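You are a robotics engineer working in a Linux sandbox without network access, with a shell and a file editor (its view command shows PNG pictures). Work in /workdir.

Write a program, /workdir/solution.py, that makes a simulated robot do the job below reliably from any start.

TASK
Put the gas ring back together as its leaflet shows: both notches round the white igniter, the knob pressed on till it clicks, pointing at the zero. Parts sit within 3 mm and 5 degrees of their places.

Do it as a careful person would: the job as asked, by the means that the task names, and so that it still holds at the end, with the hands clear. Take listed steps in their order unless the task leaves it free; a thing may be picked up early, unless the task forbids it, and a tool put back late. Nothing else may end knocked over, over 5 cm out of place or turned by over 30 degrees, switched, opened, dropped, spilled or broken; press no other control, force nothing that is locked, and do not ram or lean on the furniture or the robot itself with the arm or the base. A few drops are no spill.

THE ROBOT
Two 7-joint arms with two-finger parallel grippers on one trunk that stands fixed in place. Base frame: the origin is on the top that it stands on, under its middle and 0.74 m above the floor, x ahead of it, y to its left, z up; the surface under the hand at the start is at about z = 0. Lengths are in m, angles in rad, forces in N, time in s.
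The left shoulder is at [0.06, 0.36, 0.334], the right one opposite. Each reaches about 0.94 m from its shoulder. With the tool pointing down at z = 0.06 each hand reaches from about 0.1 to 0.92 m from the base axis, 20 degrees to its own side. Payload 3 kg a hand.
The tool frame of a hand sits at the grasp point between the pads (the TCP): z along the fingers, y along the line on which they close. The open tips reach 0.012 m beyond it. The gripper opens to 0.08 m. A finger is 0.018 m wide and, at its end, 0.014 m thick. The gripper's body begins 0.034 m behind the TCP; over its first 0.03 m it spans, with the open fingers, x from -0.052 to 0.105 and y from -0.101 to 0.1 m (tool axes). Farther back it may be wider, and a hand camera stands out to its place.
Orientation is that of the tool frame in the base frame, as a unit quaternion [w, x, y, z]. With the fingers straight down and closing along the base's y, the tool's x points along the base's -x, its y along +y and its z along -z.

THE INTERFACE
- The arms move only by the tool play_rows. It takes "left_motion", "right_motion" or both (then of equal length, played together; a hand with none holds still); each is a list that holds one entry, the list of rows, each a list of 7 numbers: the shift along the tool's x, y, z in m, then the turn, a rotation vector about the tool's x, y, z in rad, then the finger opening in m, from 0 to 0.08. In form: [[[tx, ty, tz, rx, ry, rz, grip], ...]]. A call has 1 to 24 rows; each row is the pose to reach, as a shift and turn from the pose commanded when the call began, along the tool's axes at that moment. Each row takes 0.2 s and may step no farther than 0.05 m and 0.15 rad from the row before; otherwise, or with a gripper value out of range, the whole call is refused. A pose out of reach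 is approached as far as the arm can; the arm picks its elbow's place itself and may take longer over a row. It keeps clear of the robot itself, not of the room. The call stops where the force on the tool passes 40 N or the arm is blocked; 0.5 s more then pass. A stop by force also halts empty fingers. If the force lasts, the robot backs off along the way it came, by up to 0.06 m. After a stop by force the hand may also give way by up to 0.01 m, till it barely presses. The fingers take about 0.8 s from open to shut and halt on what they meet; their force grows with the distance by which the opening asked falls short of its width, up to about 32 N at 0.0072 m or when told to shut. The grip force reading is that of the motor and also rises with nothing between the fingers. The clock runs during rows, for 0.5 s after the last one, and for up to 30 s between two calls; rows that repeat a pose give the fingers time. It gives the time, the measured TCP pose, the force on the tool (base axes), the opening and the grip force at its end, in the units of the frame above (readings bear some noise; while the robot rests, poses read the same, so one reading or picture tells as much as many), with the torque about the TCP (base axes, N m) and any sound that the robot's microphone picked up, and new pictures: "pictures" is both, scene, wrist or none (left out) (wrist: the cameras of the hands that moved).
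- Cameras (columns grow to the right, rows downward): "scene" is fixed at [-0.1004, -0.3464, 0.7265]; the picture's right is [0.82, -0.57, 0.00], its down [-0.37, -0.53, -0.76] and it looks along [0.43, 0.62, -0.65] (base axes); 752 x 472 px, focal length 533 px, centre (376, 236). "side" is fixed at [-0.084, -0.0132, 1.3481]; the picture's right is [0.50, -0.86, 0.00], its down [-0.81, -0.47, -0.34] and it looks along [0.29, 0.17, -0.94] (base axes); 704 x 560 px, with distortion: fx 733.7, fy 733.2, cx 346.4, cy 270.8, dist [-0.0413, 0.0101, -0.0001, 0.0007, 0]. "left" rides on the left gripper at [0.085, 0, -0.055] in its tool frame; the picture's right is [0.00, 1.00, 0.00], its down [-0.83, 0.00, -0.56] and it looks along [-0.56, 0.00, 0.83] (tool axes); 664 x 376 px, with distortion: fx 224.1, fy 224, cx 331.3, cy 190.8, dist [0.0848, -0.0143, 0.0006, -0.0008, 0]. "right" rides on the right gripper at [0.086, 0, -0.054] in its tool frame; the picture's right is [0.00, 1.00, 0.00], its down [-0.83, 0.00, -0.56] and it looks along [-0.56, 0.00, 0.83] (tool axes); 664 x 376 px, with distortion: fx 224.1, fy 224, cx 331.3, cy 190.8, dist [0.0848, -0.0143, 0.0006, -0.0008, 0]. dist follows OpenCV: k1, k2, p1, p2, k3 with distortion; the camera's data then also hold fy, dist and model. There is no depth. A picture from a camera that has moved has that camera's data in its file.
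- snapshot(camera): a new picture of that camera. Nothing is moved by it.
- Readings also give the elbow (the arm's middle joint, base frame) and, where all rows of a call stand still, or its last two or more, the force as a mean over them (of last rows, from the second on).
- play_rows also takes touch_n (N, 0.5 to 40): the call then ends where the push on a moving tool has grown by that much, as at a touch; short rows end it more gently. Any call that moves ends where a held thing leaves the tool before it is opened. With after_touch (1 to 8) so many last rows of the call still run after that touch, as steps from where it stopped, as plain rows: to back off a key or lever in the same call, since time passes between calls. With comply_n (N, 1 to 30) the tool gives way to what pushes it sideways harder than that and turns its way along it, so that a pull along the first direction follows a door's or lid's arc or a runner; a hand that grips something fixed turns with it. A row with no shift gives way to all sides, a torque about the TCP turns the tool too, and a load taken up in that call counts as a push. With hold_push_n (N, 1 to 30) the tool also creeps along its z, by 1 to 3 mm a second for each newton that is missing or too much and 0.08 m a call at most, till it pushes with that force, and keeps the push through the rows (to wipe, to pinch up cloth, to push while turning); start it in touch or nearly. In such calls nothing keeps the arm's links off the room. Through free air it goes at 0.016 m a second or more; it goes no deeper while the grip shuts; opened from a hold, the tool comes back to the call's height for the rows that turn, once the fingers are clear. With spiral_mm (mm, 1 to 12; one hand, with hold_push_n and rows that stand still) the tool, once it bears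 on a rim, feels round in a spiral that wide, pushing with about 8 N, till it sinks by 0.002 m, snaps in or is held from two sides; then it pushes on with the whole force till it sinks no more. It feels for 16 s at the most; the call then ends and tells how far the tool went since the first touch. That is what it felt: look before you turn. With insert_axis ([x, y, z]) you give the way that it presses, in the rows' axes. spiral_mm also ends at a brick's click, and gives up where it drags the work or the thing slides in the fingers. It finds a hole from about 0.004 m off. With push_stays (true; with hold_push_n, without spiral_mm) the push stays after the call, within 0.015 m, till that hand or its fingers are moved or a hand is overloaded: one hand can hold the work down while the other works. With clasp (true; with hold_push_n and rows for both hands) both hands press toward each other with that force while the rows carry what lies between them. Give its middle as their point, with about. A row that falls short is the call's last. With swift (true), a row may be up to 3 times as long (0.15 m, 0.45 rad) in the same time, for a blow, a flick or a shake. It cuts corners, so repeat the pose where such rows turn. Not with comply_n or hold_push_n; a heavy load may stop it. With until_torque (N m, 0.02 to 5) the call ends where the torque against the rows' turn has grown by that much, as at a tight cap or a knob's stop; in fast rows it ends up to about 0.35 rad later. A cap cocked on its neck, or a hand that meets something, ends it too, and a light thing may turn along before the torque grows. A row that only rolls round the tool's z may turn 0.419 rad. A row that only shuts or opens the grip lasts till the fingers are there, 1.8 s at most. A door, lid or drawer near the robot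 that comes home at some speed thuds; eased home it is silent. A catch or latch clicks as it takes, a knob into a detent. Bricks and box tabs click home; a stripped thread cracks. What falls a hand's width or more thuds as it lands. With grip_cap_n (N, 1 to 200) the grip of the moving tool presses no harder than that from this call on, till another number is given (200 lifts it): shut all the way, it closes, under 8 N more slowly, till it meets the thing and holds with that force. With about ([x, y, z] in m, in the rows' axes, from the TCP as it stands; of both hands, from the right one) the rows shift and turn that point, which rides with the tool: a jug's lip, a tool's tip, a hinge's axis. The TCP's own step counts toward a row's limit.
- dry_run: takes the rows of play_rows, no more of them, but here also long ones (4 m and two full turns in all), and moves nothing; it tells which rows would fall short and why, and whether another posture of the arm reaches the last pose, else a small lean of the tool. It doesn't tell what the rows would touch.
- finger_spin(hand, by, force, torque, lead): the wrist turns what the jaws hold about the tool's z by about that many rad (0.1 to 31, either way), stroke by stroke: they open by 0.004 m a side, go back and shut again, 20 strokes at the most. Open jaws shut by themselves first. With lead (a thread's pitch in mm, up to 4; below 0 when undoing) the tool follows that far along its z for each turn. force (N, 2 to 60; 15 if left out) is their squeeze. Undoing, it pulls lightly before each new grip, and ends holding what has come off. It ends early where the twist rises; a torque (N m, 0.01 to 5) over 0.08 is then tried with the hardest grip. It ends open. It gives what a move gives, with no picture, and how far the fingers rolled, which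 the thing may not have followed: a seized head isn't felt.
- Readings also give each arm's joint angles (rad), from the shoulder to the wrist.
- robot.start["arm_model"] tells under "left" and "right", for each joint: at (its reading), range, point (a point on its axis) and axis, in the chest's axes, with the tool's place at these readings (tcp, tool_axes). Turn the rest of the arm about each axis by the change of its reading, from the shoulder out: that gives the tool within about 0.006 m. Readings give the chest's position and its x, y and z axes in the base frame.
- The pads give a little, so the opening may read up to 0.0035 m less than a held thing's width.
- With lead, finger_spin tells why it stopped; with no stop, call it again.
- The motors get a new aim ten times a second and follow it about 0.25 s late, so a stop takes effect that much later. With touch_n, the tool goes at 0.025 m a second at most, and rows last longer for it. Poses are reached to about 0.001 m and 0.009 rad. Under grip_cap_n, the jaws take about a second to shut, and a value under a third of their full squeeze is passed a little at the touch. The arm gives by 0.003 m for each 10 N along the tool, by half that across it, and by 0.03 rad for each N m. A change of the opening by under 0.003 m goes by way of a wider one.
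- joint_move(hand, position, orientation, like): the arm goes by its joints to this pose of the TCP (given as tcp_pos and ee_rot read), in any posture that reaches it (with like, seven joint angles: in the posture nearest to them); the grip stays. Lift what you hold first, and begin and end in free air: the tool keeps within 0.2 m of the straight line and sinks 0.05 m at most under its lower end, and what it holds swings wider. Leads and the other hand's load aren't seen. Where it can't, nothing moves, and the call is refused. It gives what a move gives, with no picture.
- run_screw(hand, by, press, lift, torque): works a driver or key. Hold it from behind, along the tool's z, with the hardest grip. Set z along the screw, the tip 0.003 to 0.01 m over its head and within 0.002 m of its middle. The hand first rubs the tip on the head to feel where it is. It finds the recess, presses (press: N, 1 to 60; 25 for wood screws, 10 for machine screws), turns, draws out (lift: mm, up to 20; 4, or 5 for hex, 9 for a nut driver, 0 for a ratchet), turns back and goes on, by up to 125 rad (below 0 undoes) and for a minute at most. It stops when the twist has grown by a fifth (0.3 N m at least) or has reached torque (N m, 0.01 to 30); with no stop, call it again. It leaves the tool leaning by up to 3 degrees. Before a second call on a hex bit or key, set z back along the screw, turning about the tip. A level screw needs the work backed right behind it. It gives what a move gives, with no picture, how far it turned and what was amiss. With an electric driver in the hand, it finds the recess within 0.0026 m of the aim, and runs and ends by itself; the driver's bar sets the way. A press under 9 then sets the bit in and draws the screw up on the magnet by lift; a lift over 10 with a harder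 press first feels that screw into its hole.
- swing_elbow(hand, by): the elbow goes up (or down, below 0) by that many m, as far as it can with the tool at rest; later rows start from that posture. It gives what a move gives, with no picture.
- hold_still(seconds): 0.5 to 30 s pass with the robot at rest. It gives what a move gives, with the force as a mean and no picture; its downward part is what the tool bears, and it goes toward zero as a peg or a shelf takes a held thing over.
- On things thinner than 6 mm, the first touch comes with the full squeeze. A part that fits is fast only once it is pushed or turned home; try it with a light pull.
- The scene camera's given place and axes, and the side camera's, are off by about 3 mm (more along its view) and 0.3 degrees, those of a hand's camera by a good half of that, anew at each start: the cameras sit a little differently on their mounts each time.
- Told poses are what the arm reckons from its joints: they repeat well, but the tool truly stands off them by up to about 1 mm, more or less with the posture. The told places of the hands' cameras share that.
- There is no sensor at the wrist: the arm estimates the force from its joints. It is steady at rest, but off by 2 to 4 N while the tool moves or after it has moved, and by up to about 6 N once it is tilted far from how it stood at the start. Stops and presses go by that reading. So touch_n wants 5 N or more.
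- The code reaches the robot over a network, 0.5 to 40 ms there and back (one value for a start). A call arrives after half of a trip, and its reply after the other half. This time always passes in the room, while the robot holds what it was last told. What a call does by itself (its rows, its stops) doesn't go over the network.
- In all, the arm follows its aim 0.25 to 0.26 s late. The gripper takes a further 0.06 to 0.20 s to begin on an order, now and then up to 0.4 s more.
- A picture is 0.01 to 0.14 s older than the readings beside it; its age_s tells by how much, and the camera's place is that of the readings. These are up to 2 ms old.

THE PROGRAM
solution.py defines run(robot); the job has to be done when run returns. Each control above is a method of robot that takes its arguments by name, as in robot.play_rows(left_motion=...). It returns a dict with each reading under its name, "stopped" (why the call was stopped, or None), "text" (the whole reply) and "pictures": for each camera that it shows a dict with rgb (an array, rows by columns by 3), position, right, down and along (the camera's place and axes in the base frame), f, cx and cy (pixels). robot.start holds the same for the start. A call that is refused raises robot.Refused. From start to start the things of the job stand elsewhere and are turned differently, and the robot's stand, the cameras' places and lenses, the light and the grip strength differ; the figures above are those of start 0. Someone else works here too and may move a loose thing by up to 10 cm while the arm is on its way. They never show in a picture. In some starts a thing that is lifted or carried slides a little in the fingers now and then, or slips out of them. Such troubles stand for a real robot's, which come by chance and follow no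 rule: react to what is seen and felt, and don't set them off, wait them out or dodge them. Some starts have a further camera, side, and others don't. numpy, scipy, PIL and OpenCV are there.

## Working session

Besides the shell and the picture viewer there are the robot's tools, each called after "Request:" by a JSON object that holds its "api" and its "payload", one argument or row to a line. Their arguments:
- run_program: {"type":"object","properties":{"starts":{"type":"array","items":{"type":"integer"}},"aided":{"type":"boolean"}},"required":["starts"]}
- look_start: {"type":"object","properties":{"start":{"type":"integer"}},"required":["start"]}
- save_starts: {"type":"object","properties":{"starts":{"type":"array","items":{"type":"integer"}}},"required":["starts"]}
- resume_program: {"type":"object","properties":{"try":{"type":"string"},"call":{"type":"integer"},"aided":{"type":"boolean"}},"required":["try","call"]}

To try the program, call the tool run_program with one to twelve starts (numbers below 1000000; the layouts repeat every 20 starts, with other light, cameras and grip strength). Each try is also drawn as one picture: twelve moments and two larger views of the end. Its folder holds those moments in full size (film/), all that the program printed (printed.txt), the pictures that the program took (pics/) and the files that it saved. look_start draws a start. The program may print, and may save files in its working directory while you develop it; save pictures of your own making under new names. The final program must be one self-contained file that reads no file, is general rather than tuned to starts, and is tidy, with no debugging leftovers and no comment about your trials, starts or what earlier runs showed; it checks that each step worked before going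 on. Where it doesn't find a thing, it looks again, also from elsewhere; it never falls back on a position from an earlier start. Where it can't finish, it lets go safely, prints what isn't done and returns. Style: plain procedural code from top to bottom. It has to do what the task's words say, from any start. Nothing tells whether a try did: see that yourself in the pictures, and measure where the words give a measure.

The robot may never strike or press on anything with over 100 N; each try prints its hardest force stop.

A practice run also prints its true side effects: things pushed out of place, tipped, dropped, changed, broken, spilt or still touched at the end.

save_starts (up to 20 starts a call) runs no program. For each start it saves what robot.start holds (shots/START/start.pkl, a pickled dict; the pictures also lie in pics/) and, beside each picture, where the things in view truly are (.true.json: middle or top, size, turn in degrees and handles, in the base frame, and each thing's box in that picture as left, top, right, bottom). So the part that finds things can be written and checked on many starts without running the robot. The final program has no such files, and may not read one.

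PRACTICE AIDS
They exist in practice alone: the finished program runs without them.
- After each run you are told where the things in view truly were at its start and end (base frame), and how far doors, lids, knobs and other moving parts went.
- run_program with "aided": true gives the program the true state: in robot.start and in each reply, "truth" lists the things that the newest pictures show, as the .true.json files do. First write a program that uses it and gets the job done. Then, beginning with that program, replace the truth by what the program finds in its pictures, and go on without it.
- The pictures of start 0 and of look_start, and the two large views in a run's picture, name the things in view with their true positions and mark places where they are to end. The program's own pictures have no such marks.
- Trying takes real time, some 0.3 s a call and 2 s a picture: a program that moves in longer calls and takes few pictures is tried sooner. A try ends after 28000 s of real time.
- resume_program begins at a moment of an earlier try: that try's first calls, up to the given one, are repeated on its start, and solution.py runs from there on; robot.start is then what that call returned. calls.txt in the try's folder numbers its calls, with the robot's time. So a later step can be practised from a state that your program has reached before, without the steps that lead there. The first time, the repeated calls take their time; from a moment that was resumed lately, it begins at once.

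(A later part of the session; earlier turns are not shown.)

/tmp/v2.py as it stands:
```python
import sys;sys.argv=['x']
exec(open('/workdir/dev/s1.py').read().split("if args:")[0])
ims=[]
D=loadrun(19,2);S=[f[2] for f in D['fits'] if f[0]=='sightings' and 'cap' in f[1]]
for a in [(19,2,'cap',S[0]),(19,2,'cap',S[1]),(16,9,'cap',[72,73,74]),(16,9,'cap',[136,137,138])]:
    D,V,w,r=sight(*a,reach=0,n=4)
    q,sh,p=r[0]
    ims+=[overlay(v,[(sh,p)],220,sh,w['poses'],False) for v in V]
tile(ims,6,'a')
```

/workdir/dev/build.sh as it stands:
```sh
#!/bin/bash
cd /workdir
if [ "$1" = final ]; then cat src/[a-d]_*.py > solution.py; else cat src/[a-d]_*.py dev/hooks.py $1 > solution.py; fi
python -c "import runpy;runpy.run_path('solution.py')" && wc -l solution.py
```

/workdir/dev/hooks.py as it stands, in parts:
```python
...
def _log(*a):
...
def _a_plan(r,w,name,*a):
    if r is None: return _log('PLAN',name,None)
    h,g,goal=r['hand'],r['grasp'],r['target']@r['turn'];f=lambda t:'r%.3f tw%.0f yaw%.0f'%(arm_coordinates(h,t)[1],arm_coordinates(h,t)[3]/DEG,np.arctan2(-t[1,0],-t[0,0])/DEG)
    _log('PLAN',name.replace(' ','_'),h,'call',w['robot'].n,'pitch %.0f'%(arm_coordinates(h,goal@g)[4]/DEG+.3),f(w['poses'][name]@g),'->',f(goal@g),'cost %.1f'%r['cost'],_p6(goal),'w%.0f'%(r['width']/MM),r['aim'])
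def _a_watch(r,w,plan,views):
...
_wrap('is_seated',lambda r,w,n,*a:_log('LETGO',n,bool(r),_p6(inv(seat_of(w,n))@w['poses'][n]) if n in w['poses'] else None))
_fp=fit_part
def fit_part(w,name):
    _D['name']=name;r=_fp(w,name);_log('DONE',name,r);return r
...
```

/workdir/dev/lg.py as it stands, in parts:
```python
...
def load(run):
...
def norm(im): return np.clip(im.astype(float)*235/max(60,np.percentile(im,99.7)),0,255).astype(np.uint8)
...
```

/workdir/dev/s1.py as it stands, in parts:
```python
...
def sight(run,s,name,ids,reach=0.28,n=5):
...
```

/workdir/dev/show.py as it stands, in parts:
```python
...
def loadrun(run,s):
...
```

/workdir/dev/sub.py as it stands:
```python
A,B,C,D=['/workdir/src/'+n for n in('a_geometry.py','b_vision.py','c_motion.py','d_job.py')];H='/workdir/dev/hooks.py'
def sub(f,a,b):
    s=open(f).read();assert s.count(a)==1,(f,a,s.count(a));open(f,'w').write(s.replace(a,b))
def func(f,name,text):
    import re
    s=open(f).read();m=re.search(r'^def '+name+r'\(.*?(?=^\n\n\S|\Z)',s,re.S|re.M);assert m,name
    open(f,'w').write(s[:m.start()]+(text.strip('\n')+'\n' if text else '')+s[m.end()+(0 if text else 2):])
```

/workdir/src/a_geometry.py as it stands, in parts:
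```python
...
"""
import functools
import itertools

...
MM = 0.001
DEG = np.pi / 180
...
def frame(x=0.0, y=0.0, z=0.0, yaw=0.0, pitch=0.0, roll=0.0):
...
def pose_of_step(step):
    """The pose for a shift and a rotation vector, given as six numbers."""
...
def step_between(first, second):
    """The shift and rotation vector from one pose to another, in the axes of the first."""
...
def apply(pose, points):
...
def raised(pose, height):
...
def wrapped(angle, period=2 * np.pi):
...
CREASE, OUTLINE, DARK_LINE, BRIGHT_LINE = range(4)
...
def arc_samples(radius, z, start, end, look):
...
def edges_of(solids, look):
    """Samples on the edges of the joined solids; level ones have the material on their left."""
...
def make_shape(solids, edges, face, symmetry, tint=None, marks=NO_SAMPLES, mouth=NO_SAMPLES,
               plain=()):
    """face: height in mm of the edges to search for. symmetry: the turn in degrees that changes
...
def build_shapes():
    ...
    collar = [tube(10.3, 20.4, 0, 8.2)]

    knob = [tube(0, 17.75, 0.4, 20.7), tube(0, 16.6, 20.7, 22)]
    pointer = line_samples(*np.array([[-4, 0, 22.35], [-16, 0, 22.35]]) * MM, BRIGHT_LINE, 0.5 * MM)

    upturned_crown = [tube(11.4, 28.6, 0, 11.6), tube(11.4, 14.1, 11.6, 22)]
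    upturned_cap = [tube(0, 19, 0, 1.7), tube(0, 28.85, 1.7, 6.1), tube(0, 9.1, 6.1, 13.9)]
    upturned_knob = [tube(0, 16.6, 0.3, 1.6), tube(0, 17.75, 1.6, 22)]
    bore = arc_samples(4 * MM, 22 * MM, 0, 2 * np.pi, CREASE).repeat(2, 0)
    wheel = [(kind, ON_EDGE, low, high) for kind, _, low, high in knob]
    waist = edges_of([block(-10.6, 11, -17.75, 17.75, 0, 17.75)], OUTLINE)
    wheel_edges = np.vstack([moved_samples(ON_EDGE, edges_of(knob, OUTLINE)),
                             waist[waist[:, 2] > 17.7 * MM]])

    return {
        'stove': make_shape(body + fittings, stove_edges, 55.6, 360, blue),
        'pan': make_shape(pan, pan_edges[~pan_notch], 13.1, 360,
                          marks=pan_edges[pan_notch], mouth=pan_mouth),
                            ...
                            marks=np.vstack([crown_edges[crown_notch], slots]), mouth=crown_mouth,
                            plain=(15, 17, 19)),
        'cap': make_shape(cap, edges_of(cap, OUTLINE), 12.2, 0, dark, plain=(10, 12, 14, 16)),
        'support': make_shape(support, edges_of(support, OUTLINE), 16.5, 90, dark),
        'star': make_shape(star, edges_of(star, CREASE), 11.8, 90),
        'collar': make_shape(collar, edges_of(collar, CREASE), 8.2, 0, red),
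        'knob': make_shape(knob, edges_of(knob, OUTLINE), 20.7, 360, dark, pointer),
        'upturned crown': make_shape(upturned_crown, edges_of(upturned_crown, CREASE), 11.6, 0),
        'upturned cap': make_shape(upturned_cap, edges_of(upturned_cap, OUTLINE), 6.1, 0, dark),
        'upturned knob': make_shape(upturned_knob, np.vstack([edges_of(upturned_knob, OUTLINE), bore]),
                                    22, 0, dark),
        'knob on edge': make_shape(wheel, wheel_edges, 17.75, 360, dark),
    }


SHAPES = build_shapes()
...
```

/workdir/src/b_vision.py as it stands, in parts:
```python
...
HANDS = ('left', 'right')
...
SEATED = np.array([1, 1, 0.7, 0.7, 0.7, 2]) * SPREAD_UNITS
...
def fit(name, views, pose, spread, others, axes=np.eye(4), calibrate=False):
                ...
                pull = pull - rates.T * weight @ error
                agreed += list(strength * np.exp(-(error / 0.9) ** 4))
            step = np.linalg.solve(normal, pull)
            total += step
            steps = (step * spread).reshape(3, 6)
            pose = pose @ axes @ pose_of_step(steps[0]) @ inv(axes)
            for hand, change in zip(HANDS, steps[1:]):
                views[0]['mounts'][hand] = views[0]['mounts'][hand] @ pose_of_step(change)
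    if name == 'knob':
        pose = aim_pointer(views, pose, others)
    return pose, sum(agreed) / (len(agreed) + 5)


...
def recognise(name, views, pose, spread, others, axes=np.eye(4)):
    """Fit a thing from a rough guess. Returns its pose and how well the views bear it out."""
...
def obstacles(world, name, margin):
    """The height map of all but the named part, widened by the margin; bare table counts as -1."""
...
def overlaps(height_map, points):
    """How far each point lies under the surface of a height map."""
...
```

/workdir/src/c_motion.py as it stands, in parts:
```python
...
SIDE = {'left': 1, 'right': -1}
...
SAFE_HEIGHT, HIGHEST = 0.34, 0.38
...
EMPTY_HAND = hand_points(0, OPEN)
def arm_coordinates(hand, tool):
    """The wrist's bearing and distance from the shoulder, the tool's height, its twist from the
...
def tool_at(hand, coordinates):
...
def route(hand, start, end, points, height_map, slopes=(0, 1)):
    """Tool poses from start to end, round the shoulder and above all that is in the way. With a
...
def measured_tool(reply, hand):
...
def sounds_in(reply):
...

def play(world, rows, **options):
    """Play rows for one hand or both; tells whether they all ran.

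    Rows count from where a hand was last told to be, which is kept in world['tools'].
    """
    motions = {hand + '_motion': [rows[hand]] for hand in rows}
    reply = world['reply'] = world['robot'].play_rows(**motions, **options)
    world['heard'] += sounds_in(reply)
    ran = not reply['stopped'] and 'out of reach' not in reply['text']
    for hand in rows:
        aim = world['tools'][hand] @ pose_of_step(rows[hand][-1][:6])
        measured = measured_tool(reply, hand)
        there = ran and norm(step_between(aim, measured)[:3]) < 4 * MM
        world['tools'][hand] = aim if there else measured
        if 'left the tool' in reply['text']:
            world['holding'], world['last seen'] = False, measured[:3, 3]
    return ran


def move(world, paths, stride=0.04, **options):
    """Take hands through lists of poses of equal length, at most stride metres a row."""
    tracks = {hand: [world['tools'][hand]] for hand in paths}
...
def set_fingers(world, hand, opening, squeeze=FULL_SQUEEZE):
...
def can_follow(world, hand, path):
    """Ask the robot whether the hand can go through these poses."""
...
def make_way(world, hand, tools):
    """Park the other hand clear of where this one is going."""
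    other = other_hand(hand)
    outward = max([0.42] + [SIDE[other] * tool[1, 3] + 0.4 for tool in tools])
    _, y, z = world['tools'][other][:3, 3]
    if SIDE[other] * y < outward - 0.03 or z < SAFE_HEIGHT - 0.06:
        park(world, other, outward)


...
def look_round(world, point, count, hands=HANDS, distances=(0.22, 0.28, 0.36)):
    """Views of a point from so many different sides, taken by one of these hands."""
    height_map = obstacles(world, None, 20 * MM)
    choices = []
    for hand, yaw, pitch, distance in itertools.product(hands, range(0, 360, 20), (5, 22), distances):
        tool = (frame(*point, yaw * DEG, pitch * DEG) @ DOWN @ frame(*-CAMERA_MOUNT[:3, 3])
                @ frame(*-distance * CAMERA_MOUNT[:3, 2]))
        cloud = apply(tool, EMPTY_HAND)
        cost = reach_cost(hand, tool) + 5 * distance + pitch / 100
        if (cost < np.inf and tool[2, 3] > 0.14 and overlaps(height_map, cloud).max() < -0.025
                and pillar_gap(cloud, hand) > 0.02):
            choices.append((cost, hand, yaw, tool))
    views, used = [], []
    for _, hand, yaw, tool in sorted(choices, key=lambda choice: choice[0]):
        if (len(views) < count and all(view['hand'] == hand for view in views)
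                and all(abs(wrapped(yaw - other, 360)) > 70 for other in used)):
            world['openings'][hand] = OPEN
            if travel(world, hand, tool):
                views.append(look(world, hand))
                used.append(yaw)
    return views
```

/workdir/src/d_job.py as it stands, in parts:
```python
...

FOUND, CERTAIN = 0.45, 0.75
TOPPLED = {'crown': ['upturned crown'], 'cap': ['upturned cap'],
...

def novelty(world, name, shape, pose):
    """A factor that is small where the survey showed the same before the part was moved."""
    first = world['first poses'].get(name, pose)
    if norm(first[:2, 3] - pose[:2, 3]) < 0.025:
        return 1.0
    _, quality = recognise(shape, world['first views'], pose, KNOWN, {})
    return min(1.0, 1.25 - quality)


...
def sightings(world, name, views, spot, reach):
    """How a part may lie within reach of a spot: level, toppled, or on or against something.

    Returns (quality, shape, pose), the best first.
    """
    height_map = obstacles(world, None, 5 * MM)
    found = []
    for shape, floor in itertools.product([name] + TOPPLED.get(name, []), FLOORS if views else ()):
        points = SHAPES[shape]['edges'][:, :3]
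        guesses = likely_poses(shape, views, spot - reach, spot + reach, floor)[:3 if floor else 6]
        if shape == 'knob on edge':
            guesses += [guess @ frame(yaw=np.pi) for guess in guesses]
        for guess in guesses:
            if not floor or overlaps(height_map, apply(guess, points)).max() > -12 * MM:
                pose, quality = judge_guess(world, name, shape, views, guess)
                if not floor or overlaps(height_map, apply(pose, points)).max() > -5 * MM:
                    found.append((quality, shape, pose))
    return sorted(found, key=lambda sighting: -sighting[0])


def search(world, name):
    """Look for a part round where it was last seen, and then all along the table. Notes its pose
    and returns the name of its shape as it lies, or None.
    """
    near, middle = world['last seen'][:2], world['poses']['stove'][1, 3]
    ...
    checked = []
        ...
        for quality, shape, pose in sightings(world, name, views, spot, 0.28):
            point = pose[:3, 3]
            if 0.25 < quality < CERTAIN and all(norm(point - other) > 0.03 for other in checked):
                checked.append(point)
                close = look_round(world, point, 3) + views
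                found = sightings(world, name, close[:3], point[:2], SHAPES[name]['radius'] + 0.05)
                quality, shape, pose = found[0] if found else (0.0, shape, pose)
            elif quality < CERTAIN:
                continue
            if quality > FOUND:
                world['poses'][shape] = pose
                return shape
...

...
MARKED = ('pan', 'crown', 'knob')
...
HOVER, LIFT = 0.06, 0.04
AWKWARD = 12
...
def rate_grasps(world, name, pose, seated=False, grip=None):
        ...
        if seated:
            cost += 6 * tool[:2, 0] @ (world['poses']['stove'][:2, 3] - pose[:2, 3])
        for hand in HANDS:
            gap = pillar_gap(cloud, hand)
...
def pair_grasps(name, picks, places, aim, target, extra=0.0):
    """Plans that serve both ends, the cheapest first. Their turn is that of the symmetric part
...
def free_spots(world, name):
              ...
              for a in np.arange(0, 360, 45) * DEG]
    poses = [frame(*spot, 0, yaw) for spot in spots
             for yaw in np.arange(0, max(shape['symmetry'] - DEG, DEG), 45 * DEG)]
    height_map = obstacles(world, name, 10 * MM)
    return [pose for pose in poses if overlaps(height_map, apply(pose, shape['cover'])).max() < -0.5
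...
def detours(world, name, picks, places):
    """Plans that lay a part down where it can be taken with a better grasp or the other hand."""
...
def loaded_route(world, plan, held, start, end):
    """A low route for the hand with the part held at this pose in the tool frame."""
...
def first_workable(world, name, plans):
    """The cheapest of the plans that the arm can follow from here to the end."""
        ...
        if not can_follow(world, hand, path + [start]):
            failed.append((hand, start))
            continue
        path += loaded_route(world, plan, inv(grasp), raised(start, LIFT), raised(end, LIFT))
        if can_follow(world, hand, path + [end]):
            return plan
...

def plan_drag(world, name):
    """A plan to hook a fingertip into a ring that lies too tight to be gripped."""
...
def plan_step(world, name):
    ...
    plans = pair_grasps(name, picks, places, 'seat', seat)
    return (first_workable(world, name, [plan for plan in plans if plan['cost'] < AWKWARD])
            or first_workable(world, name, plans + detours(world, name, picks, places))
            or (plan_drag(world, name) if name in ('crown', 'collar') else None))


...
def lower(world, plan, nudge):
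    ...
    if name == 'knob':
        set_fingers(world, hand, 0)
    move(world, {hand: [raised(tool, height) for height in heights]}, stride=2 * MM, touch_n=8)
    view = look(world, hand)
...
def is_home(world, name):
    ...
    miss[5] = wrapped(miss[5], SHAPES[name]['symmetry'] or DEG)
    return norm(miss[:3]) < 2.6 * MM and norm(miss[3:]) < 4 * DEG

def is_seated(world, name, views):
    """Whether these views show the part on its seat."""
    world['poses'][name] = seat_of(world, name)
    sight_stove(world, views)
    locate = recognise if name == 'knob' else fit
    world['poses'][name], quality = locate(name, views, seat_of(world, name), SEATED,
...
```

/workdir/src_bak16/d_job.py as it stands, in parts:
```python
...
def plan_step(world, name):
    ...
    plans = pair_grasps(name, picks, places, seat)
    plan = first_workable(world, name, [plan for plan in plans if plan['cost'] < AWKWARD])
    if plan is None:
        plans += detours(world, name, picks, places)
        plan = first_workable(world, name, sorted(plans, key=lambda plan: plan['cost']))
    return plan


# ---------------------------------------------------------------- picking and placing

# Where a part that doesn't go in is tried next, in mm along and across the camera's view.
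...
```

View /workdir/v/a.png

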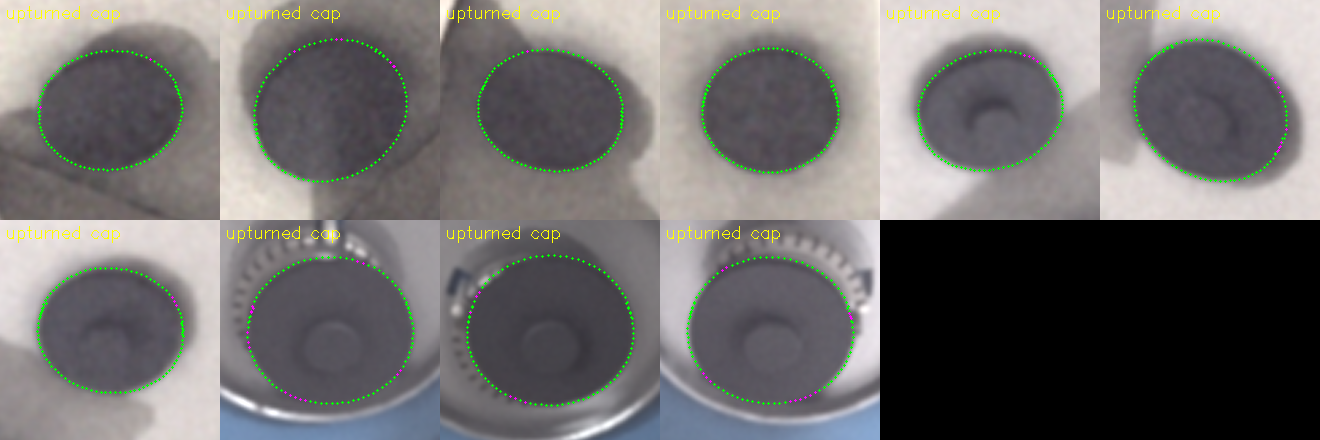

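```bash
cd /workdir && cat > /tmp/e7.py <<'EOF'
exec(open('/workdir/dev/sub.py').read())
sub(A,"""    bore = arc_samples(4 * MM, 22 * MM, 0, 2 * np.pi, CREASE).repeat(2, 0)
""","""    stem = arc_samples(9.1 * MM, 13.9 * MM, 0, 2 * np.pi, CREASE)
    bore = arc_samples(4 * MM, 22 * MM, 0, 2 * np.pi, CREASE).repeat(2, 0)
    cap_underside = np.vstack([edges_of(upturned_cap, OUTLINE), stem])
    knob_underside = np.vstack([edges_of(upturned_knob, OUTLINE), bore])
""")
sub(A,"make_shape(upturned_cap, edges_of(upturned_cap, OUTLINE), 6.1","make_shape(upturned_cap, cap_underside, 6.1")
sub(A,"""np.vstack([edges_of(upturned_knob, OUTLINE), bore]),
                                    22, 0, dark)""","knob_underside, 22, 0, dark)")
func(C,'play','''
def play(world, rows, **options):
    """Play rows for one hand or both; tells whether they ran to their end.

    Rows count from where a hand was last told to be, which is kept in world['tools'].
    """
    motions = {hand + '_motion': [rows[hand]] for hand in rows}
    reply = world['reply'] = world['robot'].play_rows(**motions, **options)
    world['heard'] += sounds_in(reply)
    ran = not reply['stopped']
    for hand in rows:
        aim = world['tools'][hand] @ pose_of_step(rows[hand][-1][:6])
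        measured = measured_tool(reply, hand)
        miss = step_between(aim, measured)
        there = ran and norm(miss[:3]) < 4 * MM and norm(miss[3:]) < 2.5 * DEG
        ran = ran and (there or 'out of reach' not in reply['text'])
        world['tools'][hand] = aim if there else measured
        if 'left the tool' in reply['text']:
            world['holding'], world['last seen'] = False, measured[:3, 3]
    return ran
''')
func(C,'park','''
def is_twisted(world, hand):
    """Whether the elbow has drifted to the side or the wrist has turned over."""
    joints = world['reply'][hand + '_joint angles']
    return abs(joints[2]) > 0.7 or abs(joints[4]) > 1.6


def untwist(world, hand, tool):
    """Go to this pose by the joints, into the posture with the elbow up."""
    x, y, z, w = Rotation.from_matrix(tool[:3, :3]).as_quat().tolist()
    plain = [float(arm_coordinates(hand, tool)[0]), -0.4, 0, 2.4, 0, 1.15, SIDE[hand] * 0.8]
    with contextlib.suppress(world['robot'].Refused):
        world['reply'] = world['robot'].joint_move(hand=hand, position=tool[:3, 3].tolist(),
                                                   orientation=[w, x, y, z], like=plain)
        world['tools'][hand] = measured_tool(world['reply'], hand)


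def park(world, hand, outward=0.42):
    """Lift a hand out of the way, so far to its own side."""
    side = outward - 0.36
    bearing, distance = SIDE[hand] * np.arctan2(side, 0.3), max(0.38, np.hypot(side, 0.3))
    goal = tool_at(hand, [bearing, distance, SAFE_HEIGHT, 0, 0, 0])
    if norm(step_between(world['tools'][hand], goal)) > 0.02:
        height_map = obstacles(world, None, 10 * MM)
        move(world, {hand: route(hand, world['tools'][hand], goal, EMPTY_HAND, height_map)})
    if is_twisted(world, hand) and world['tools'][hand][2, 3] > 0.15:
        untwist(world, hand, goal)
''')
sub(A,"import functools\n","import contextlib\nimport functools\n")
sub(C,'''    """Park the other hand clear of where this one is going."""
''','''    """Put this arm into a plain posture, and park the other clear of where this one is going."""
    if is_twisted(world, hand):
        park(world, hand)
''')
sub(C,"""    for _, hand, yaw, tool in sorted(choices, key=lambda choice: choice[0]):
        if (len(views) < count and all(view['hand'] == hand for view in views)
                and all(abs(wrapped(yaw - other, 360)) > 70 for other in used)):
""","""    choices.sort(key=lambda choice: choice[0])
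    for spacing, (_, hand, yaw, tool) in itertools.product((70, 30), choices):
        if (len(views) < count and (spacing < 70 or all(view['hand'] == hand for view in views))
                and all(abs(wrapped(yaw - other, 360)) > spacing for other in used)):
""")
sub(D,"""def novelty(""",'''def is_borne(shape, pose, height_map):
    """Whether a thing at this pose touches the table or other things on all sides of its middle."""
    points = apply(pose, SHAPES[shape]['edges'][:, :3])
    touching = (points[:, 2] < 3 * MM) | (overlaps(height_map, points) > -3.5 * MM)
    x, y, _ = (points[touching] - points.mean(0)).T
    angles = np.sort(np.arctan2(y, x))
    return touching.any() and np.diff(angles, append=angles[0] + 2 * np.pi).max() < 230 * DEG


def novelty(''')
sub(D,"if not floor or overlaps(height_map, apply(pose, points)).max() > -5 * MM:","if not floor or is_borne(shape, pose, height_map):")
sub(D,"""            point = pose[:3, 3]
            if 0.25 < quality < CERTAIN and all(norm(point - other) > 0.03 for other in checked):
                checked.append(point)
                close = look_round(world, point, 3) + views
                found = sightings(world, name, close[:3], point[:2], SHAPES[name]['radius'] + 0.05)
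                quality, shape, pose = found[0] if found else (0.0, shape, pose)
            elif quality < CERTAIN:
                continue
""","""            point = pose[:3, 3]
            if quality < CERTAIN or shape != name or point[2]:
                if quality < 0.25 or any(norm(point - other) < 0.03 for other in checked):
                    continue
                checked.append(point)
                close = look_round(world, point, 3) + views
                found = sightings(world, name, close[:3], point[:2], SHAPES[name]['radius'] + 0.05)
                quality, shape, pose = found[0] if found else (0.0, shape, pose)
""")
sub(D,"FOUND, CERTAIN = 0.45, 0.75","FOUND, CERTAIN = 0.45, 0.7")
sub(D,"""            cost += 6 * tool[:2, 0] @ (world['poses']['stove'][:2, 3] - pose[:2, 3])
""","""            # The camera has to see the seat past the pan support, and the marks on the part.
            cost += 6 * tool[:2, 0] @ (world['poses']['stove'][:2, 3] - pose[:2, 3])
            cost += 15 * (name in MARKED and grasp['kind'][0] < -10)
""")
sub(D,"""    poses = [frame(*spot, 0, yaw) for spot in spots
""","""    poses = [frame(*spot, 0, yaw) for spot in spots
             if name not in ('cap', 'collar') or norm(spot - world['poses'][name][:2, 3]) > 0.02
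""")
sub(D,"""            failed.append((hand, start))
            continue
        path += loaded_route(world, plan, inv(grasp), raised(start, LIFT), raised(end, LIFT))
""","""            failed.append((hand, start))
            continue
        path += loaded_route(world, plan, inv(grasp), raised(start, LIFT), raised(end, HOVER))
""")
sub(D,"def plan_drag(",'''def within_reach(world, name, rated, pose):
    """Of each hand's best grasps at this pose, those that the robot says it can get to."""
    height_map = obstacles(world, name, 10 * MM)
    kept = {}
    for hand in HANDS:
        choices = [(cost, key, grasp) for key in rated if key[0] == hand
                   for cost, grasp in rated[key]]
        for cost, key, grasp in sorted(choices, key=lambda choice: choice[0])[:35]:
            tool = pose @ grasp['tool']
            make_way(world, hand, [tool])
            path = route(hand, world['tools'][hand], raised(tool, 0.09), EMPTY_HAND, height_map)
            if can_follow(world, hand, path + [tool]):
                kept.setdefault(key, []).append((cost, grasp))
    return kept


def plan_drag(''')
sub(D,"""    return (first_workable(world, name, [plan for plan in plans if plan['cost'] < AWKWARD])
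            or first_workable(world, name, plans + detours(world, name, picks, places))
            or (plan_drag(world, name) if name in ('crown', 'collar') else None))
""","""    plan = first_workable(world, name, [plan for plan in plans if plan['cost'] < AWKWARD])
    if plan is None:
        places = within_reach(world, name, places, seat)
        plans = pair_grasps(name, picks, places, 'seat', seat) + detours(world, name, picks, places)
        plan = first_workable(world, name, plans)
    if plan is None and name in ('crown', 'collar'):
        plan = plan_drag(world, name)
    return plan
""")
sub(D,"""    if name == 'knob':
        set_fingers(world, hand, 0)
""","""    set_fingers(world, hand, 0)
""")
sub(D,"norm(miss[3:]) < 4 * DEG","norm(miss[3:]) < 3 * DEG")
sub(D,'''    """Whether these views show the part on its seat."""
''','''    """Whether these views show the part on its seat."""
    if not views:
        return False
''')
sub(H,"'w%.0f'%(r['width']/MM),r['aim'])","'w%.0f'%(r['width']/MM),'J'+','.join('%.1f'%a for a in w['reply'][h+'_joint angles']),r['aim'])")
sub(H,"_fp=fit_part\n","""_ut=untwist
def untwist(w,h,t):
    j=lambda:','.join('%.1f'%a for a in w['reply'][h+'_joint angles']);a=j();z=w['tools'][h][2,3];_ut(w,h,t);_log('UNTW',h[0],'z%.2f'%z,a,'>',j())
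_fp=fit_part
""")
EOF
python /tmp/e7.py && dev/build.sh && python /tmp/v2.py && python - <<'EOF'
import pickle
print(pickle.load(open('/workdir/shots/2/start.pkl','rb'))['arm_model']['left']['range'][6])
import sys;sys.argv=['x']
exec(open('/workdir/dev/s1.py').read().split("if args:")[0])
sight(16,8,'pan',[31,32,33],n=2);sight(11,2,'knob',[115,116,117],n=3);sight(11,2,'knob',[120,121,123],0,n=3);sight(16,15,'knob',[108,109,110],n=3)
D=loadrun(19,2);who,n,ids,p0,p,q,o=D['fits'][244];print(recognise(n,[D['views'][i] for i in ids],p0,SEATED,o)[1])
EOF
cat dev/k2.py | head -30
```

```text
1779 solution.py
== 19 2 cap [50, 51, 52] [0.577, 0.233, 0.007] y 65.0 t 0 6.9s
  0.83 cap [-0.9 -0.4 -0.1] tilt 0 yaw -0
  0.37 upturned cap [ 3.4 -0.9 -0.1] tilt 0 yaw 0
  0.23 upturned cap [ -8.5 -22.   -0.1] tilt 0 yaw 0
  0.20 upturned cap [ 35.1 -45.5  92.4] tilt 3 yaw -0
== 19 2 cap [61] [0.119, -0.213, 0.007] y 36.0 t 0 0.8s
  0.48 cap [ 0.2  1.3 -0.1] tilt 0 yaw -0
  0.44 upturned cap [-1.4 -1.5 -0.1] tilt 0 yaw 0
== 16 9 cap [72, 73, 74] [0.45, 0.152, 0.007] y 72.0 t 180 0.8s
  0.78 upturned cap [ 0.3  1.4 -0.1] tilt 0 yaw -0
  0.28 cap [-2.3  3.8 -0.1] tilt 0 yaw 0
== 16 9 cap [136, 137, 138] [0.356, -0.035, 0.093] y 15.0 t 180 5.6s
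  0.70 upturned cap [-0.   0.7 -0. ] tilt 1 yaw -0
  0.67 cap [-0.   0.6 -5.8] tilt 0 yaw -0
  0.00 cap [  7.2   7.2 -86. ] tilt 0 yaw 0
  0.00 cap [ 15.2  21.2 -86. ] tilt 0 yaw 0
[-3.64774, 2.07694]
== 16 8 pan [31, 32, 33] [0.28, 0.13, 0.014] y -82.0 t 6 10.0s
  0.72 pan [ 2.   1.  -1.7] tilt 7 yaw -81
  0.54 pan [ 0.7  1.1 -7.5] tilt 0 yaw -79
== 11 2 knob [115, 116, 117] [0.381, -0.166, 0.018] y 6.0 t 85 27.5s
  0.28 upturned knob [182.1  54.2   0.2] tilt 3 yaw -0
  0.24 upturned knob [181.2  56.5  -7. ] tilt 0 yaw 0
  0.19 knob [-66.5 126.6  64.6] tilt 3 yaw 90
== 11 2 knob [120, 121, 123] [0.381, -0.166, 0.018] y 6.0 t 85 27.2s
  0.60 knob on edge [ 0.1  0.2 -0.3] tilt 0 yaw -89
  0.31 upturned knob [12.9  7.7 -7. ] tilt 0 yaw -0
  0.28 upturned knob [ 1.4  1.3 -4.8] tilt 15 yaw -0
== 16 15 knob [108, 109, 110] [0.295, -0.265, 0.011] y -27.0 t 180 17.8s
  0.79 upturned knob [-0.5 -1.4 -0. ] tilt 0 yaw -0
  0.57 knob on edge [ 4.9 -5.7  6.7] tilt 0 yaw -40
  0.37 knob [-1.2 -0.3 -0. ] tilt 0 yaw -150
0.4534824948438875
import sys;sys.path.insert(0,'/workdir/dev')
from show import *
from multiprocessing import Pool
def job(d):
    run,s=int(d.split('/')[-2][:3]),d.split('start')[1].split('/')[0]
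    D=loadrun(run,s);seen=set();out=[]
    for k,f in enumerate(D['fits']):
        who,n,ids,p0,p,q,o=f
        if n in sys.argv[1:] and who in('sight_load','pose_in_hand') and ids[-1] not in seen and q>.3:
            seen.add(ids[-1]);v=dict(D['views'][ids[-1]],load={});t=v['truth'][0] if v.get('truth') else None
            if not t: continue
            ax=inv(p0)@v['tool']
            a,qa=fit(n,[v],p0,FIRM,o,ax);b,qb=fit(n,[v],p0,SLID,o,ax);c,lead=turn_to_marks(n,[v],b,o)
            ye=lambda p:wrapped(np.arctan2(p[1,0],p[0,0])/DEG-t['yaw'],SHAPES[n]['symmetry']/DEG or 1e-3)
            te=lambda p:np.arccos(min(1,p[2,2]))/DEG-t['tilt']
            out.append((n,run,s,k,qa,qb,ye(a),ye(b),ye(c),lead,te(a),te(b)))
    return out
R=sum(Pool(2).map(job,sorted(glob.glob('/workdir/runs/0*/dev.pkl'))),[])
for n in sys.argv[1:]:
    X=np.array([r[4:] for r in R if r[0]==n]);print(n,len(X),'dq',np.percentile(X[:,1]-X[:,0],[10,50,90]).round(2),'|yaw| 50/90/max',*[np.percentile(abs(X[:,i]),[50,90,100]).round(1) for i in (2,3,4)],'lead',np.percentile(X[:,5],[0,10,50]).round(2),'tilt',*[np.percentile(abs(X[:,i]),[50,90,100]).round(1) for i in (6,7)])
    for r in [r for r in R if r[0]==n and max(abs(np.array(r[6:9]+r[10:])))>3][:12]: print('  ',*r[1:4],np.round(r[4:],2))
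```

```bash
cd /workdir && ls && wc -l src/*.py dev/hooks.py && cat src/a_geometry.py
```

```text
dev
pics
runs
shots
solution.py
src
src_bak16
start0
v
  289 src/a_geometry.py
  433 src/b_vision.py
  260 src/c_motion.py
  701 src/d_job.py
   96 dev/hooks.py
 1779 total
"""Put a gas ring back together in the order that its leaflet shows.

The hand cameras survey the table and find every thing by fitting its shape to the edges in
their pictures. Each part is picked up, lined up by sight over its seat, lowered by touch and
looked at again once it is let go. Poses are 4 x 4 matrices in the base frame, in metres.
"""
import contextlib
import functools
import itertools

import cv2
import numpy as np
from numpy.linalg import inv, norm
from scipy.ndimage import maximum_filter1d
from scipy.signal import fftconvolve
from scipy.spatial.transform import Rotation

MM = 0.001
DEG = np.pi / 180


# ---------------------------------------------------------------- geometry

def frame(x=0.0, y=0.0, z=0.0, yaw=0.0, pitch=0.0, roll=0.0):
    pose = np.eye(4)
    pose[:3, :3] = Rotation.from_euler('ZYX', [yaw, pitch, roll]).as_matrix()
    pose[:3, 3] = x, y, z
    return pose


def pose_of_step(step):
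    """The pose for a shift and a rotation vector, given as six numbers."""
    pose = frame(*step[:3])
    pose[:3, :3] = Rotation.from_rotvec(step[3:]).as_matrix()
    return pose


def step_between(first, second):
    """The shift and rotation vector from one pose to another, in the axes of the first."""
    change = inv(first) @ second
    return np.r_[change[:3, 3], Rotation.from_matrix(change[:3, :3]).as_rotvec()]


def apply(pose, points):
    return points @ pose[:3, :3].T + pose[:3, 3]


def raised(pose, height):
    return frame(z=height) @ pose


def wrapped(angle, period=2 * np.pi):
    return (angle + period / 2) % period - period / 2


def unit(vectors):
    return vectors / (norm(vectors, axis=-1, keepdims=True) + 1e-12)


def block(x0, x1, y0, y1, z0, z1, turn=0):
    """A box in mm, turned about z by so many degrees: (kind, place, low, high)."""
    return 'block', frame(yaw=turn * DEG), np.array([x0, y0, z0]) * MM, np.array([x1, y1, z1]) * MM


def tube(inner, outer, z0, z1, x=0, y=0, notch=0):
    """An upright tube in mm, cut away for so many degrees to both sides of its x axis.

    Its bounds are those of the radius, of the angle from the x axis and of the height.
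    """
    low = np.array([inner * MM if inner else -1, notch * DEG if notch else -1, z0 * MM])
    return 'tube', frame(x * MM, y * MM), low, np.array([outer * MM, 4, z1 * MM])


def inside(solids, points):
    found = np.zeros(points.shape[:-1], bool)
    for kind, place, low, high in solids:
        local = apply(inv(place), points)
        if kind == 'tube':
            flat = local[..., 0] + 1j * local[..., 1]
            local = np.stack([abs(flat), abs(np.angle(flat)), local[..., 2]], -1)
        found |= ((local >= low) & (local <= high)).all(-1)
    return found


def blocked(solids, eye, rays, grow=0.0):
    """Which of the lines from eye to eye + ray meet a solid; notches count as filled."""
    found = np.zeros(len(rays), bool)
    for kind, place, low, high in solids:
        start = apply(inv(place), eye)
        way = rays @ place[:3, :3] + 1e-12
        one, other = (low - grow - start) / way, (high + grow - start) / way
        enter, leave = np.minimum(one, other).clip(0), np.maximum(one, other).clip(None, 1)
        if kind == 'block':
            found |= enter.max(1) < leave.min(1)
            continue
        speed = (way[:, :2] ** 2).sum(1)
        nearest = -way[:, :2] @ start[:2] / speed
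        miss = start[:2] @ start[:2] - nearest ** 2 * speed
        outer, inner = (np.sqrt((max(radius, 0) ** 2 - miss).clip(0) / speed)
                        for radius in (high[0] + grow, low[0] - grow))
        enter = np.maximum(enter[:, 2], nearest - outer)
        leave = np.minimum(leave[:, 2], nearest + outer)
        found |= (enter < leave) & ((enter < nearest - inner) | (leave > nearest + inner))
    return found


# ---------------------------------------------------------------- shapes

# An edge sample is a row of seven: its point, its direction and how it shows in a picture.
CREASE, OUTLINE, DARK_LINE, BRIGHT_LINE = range(4)
NO_SAMPLES = np.zeros((0, 7))
ON_EDGE = frame(-11 * MM, 0, 17.75 * MM, pitch=90 * DEG)


def line_samples(start, end, look, spacing=2.5 * MM):
    start, end = np.array(start), np.array(end)
    count = int(np.clip(norm(end - start) / spacing, 2, 48))
    return np.array([[*(start + (end - start) * (i + 0.5) / count), *unit(end - start), look]
                     for i in range(count)])


def arc_samples(radius, z, start, end, look):
    count = int(np.clip(abs(end - start) * radius / (2 * MM), 5, 100))
    angles = start + (end - start) * (np.arange(count) + 0.5) / count
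    sense = np.sign(end - start)
    return np.array([[radius * c, radius * s, z, -s * sense, c * sense, 0, look]
                     for c, s in zip(np.cos(angles), np.sin(angles))])


def moved_samples(pose, samples):
    return np.c_[apply(pose, samples[:, :3]), samples[:, 3:6] @ pose[:3, :3].T, samples[:, 6]]


def edges_of(solids, look):
    """Samples on the edges of the joined solids; level ones have the material on their left."""
    found = []
    for kind, place, (a0, b0, z0), (a1, b1, z1) in solids:
        pieces = []
        if kind == 'block':
            corners = [(a0, b0), (a1, b0), (a1, b1), (a0, b1)]
            sides = list(zip(corners, corners[1:] + corners[:1]))
            pieces += [line_samples([*c, z0], [*c, z1], look) for c in corners]
        else:
            cut = max(b0, 0)
            left, right = np.array([[np.cos(cut), np.sin(cut)], [np.cos(cut), -np.sin(cut)]])
            sides = [(a0 * left, a1 * left), (a1 * right, a0 * right)] if cut else []
            pieces += [arc_samples(a1, z, cut, 2 * np.pi - cut, look) for z in (z0, z1)]
            pieces += [arc_samples(a0, z, 2 * np.pi - cut, cut, look) for z in (z0, z1) if a0 > 0]
        pieces += [line_samples([*p, z], [*q, z], look) for p, q in sides for z in (z0, z1)]
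        found.append(moved_samples(place, np.vstack(pieces)))
    samples = np.vstack(found)
    upright = abs(samples[:, 5:6]) > 0.5
    u = np.where(upright, [1, 0, 0], [0, 0, 1])
    v = np.cross(samples[:, 3:6], u)
    filled = sum(inside(solids, samples[:, :3] + 0.2 * MM * (i * u + j * v)).astype(int)
                 for i in (-1, 1) for j in (-1, 1))
    return samples[filled % 2 == 1]


def make_shape(solids, edges, face, symmetry, tint=None, marks=NO_SAMPLES, mouth=NO_SAMPLES,
               plain=()):
    """face: height in mm of the edges to search for. symmetry: the turn in degrees that changes
    nothing, 0 for any. tint: mixes of colour channels, one of which is lower on the thing than
    round it. marks: the samples that tell how a round thing is turned. mouth: where its notch
    breaks an edge. plain: the radii in mm at which its top shows no edge.
    """
    outline = edges[abs(edges[:, 2] - face * MM) < 0.01 * MM]
    radius, top = norm(edges[:, :2], axis=1).max(), edges[:, 2].max()
    rings = [arc_samples(r * MM, top, 0, 2 * np.pi, CREASE) for r in plain]
    spots = np.mgrid[-radius:radius:1.5 * MM, -radius:radius:1.5 * MM, :1].reshape(3, -1).T
    layers = [spots + [0, 0, z - 0.01 * MM] for z in {solid[3][2] for solid in solids}]
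    return {'solids': solids, 'edges': np.vstack([edges, marks]), 'outline': outline,
            'marks': marks, 'mouth': mouth, 'plain': np.vstack([NO_SAMPLES] + rings),
            'cover': np.vstack([layer[inside(solids, layer)] for layer in layers]),
            'face': face * MM, 'symmetry': symmetry * DEG, 'tint': tint, 'radius': radius,
            'top': top}


def build_shapes():
    """Each part stands on z = 0 and is turned as it will be on the stove, whose origin is under
    the burner, with x toward the igniter and y away from the knob.
    """
    quarters = (0, 90, 180, 270)
    dark, blue, red = [[0.7, 0.3, 0], [0, 0.3, 0.7]], [[1, 0, -1]], [[-1, 1, 0]]

    body = [block(-99, 99, -147.1, 95.1, 10.3, 55.6), block(-97.9, 97.9, -145.9, 93.9, 55.6, 57)]
    fittings = [tube(15.2, 20.8, 58, 73.6), tube(0, 2, 58, 82.4, x=28),
                tube(0, 8.8, 58, 64, y=-119), tube(0, 2.8, 64, 79.3, y=-119)]
    fittings += [tube(0, 7.95, 58.5, 63.5, x, y) for x in (-78, 78) for y in (-78, 78)]
    stove_edges = np.vstack([edges_of(body, OUTLINE), edges_of(fittings, CREASE)])

    pan = [tube(22.3, 33.1, 0, 3, notch=11.3), tube(33.1, 60.1, 0, 3), tube(60.1, 62.4, 0, 13.1)]
    pan_edges = edges_of(pan, CREASE)
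    pan_notch = abs(norm(pan_edges[:, :2], axis=1) - 29 * MM) < 6 * MM
    pan_mouth = arc_samples(22.3 * MM, 3 * MM, -8 * DEG, 8 * DEG, CREASE)

    crown = [tube(11.4, 14.1, 0, 10.4), tube(11.4, 22.8, 10.4, 22),
             tube(22.8, 28.6, 10.4, 22, notch=11.2)]
    crown_edges = edges_of(crown, CREASE)
    crown_notch = abs(norm(crown_edges[:, :2], axis=1) - 25.2 * MM) < 3 * MM
    crown_mouth = arc_samples(28.5 * MM, 22 * MM, -8 * DEG, 8 * DEG, CREASE)
    slot = line_samples([26.2 * MM, 0, 22 * MM], [28.6 * MM, 0, 22 * MM], DARK_LINE)
    slots = np.vstack([moved_samples(frame(yaw=a * DEG), slot) for a in range(20, 345, 12)])

    cap = [tube(0, 9.1, 0, 7.8), tube(0, 28.85, 7.8, 12.2), tube(0, 19, 12.2, 13.9)]

    support = [tube(0, 3, 0, 8.7, x, y) for x in (-78, 78) for y in (-78, 78)]
    star = [tube(18.4, 24.5, 8, 11.8)]
    for turn in quarters:
        support += [block(74.55, 81.4, -81.4, 81.4, 8.7, 16.5, turn),
                    block(75, 81.1, -3, 3, 16.5, 41.5, turn),
                    block(34, 81.1, -3, 3, 41.5, 50.1, turn)]
        star += [block(20, 52, -6.8, 6.8, 8, 11.8, turn), block(40.3, 52, 4.3, 6.8, 0, 8, turn),
                 block(40.3, 52, -6.8, -4.3, 0, 8, turn)]

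    collar = [tube(10.3, 20.4, 0, 8.2)]

    knob = [tube(0, 17.75, 0.4, 20.7), tube(0, 16.6, 20.7, 22)]
    pointer = line_samples(*np.array([[-4, 0, 22.35], [-16, 0, 22.35]]) * MM, BRIGHT_LINE, 0.5 * MM)

    upturned_crown = [tube(11.4, 28.6, 0, 11.6), tube(11.4, 14.1, 11.6, 22)]
    upturned_cap = [tube(0, 19, 0, 1.7), tube(0, 28.85, 1.7, 6.1), tube(0, 9.1, 6.1, 13.9)]
    upturned_knob = [tube(0, 16.6, 0.3, 1.6), tube(0, 17.75, 1.6, 22)]
    stem = arc_samples(9.1 * MM, 13.9 * MM, 0, 2 * np.pi, CREASE)
    bore = arc_samples(4 * MM, 22 * MM, 0, 2 * np.pi, CREASE).repeat(2, 0)
    cap_underside = np.vstack([edges_of(upturned_cap, OUTLINE), stem])
    knob_underside = np.vstack([edges_of(upturned_knob, OUTLINE), bore])
    wheel = [(kind, ON_EDGE, low, high) for kind, _, low, high in knob]
    waist = edges_of([block(-10.6, 11, -17.75, 17.75, 0, 17.75)], OUTLINE)
    wheel_edges = np.vstack([moved_samples(ON_EDGE, edges_of(knob, OUTLINE)),
                             waist[waist[:, 2] > 17.7 * MM]])

    return {
        'stove': make_shape(body + fittings, stove_edges, 55.6, 360, blue),
        'pan': make_shape(pan, pan_edges[~pan_notch], 13.1, 360,
                          marks=pan_edges[pan_notch], mouth=pan_mouth),
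        'crown': make_shape(crown, crown_edges[~crown_notch], 22, 360,
                            marks=np.vstack([crown_edges[crown_notch], slots]), mouth=crown_mouth,
                            plain=(15, 17, 19)),
        'cap': make_shape(cap, edges_of(cap, OUTLINE), 12.2, 0, dark, plain=(10, 12, 14, 16)),
        'support': make_shape(support, edges_of(support, OUTLINE), 16.5, 90, dark),
        'star': make_shape(star, edges_of(star, CREASE), 11.8, 90),
        'collar': make_shape(collar, edges_of(collar, CREASE), 8.2, 0, red),
        'knob': make_shape(knob, edges_of(knob, OUTLINE), 20.7, 360, dark, pointer),
        'upturned crown': make_shape(upturned_crown, edges_of(upturned_crown, CREASE), 11.6, 0),
        'upturned cap': make_shape(upturned_cap, cap_underside, 6.1, 0, dark),
        'upturned knob': make_shape(upturned_knob, knob_underside, 22, 0, dark),
        'knob on edge': make_shape(wheel, wheel_edges, 17.75, 360, dark),
    }


SHAPES = build_shapes()


def shift_between(name, first, second):
    """How far the points of a thing move between two poses."""
    points = SHAPES[name]['edges'][:, :3]
    return apply(second, points) - apply(first, points)


def finger_solids(width):
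    """The fingers at this opening and the underside of the gripper's body, in the tool frame."""
    half = width / 2 / MM
    solids = [block(-19, 19, -104, 104, -70, -35)]
    for turn in (0, 180):
        solids += [block(-9, 9, half, half + 14, -7, 12, turn),
                   block(-10, 10, half + 5, half + 20, -15, -6, turn),
                   block(-10, 10, half + 9, half + 25, -23, -14, turn),
                   block(-11, 11, half + 7, half + 27, -40, -22, turn)]
    return solids


@functools.lru_cache
def hand_points(*widths):
    """Points all over the hand and wrist in the tool frame, with the fingers at these openings."""
    solids = [block(-22, 22, -103, 103, -70, -33), block(-32, 32, -105, 105, -120, -70),
              block(-56, -26, -20, 20, -86, -45), block(73, 115, -22, 22, -88, -49),
              block(30, 80, -22, 22, -100, -70), block(-48, 48, -97, 97, -160, -112),
              block(-58, 58, -58, 58, -270, -160)]
    solids += [solid for width in widths for solid in finger_solids(width)[1:]]
    found = []
    for _, place, low, high in solids:
        spacing = 7 * MM if high[2] > -0.1 else 20 * MM
        steps = [np.linspace(a, b, int((b - a) / spacing) + 2) for a, b in zip(low, high)]
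        points = np.array(list(itertools.product(*steps)))
        found.append(apply(place, points[((points == low) | (points == high)).any(1)]))
    return np.vstack(found)
```

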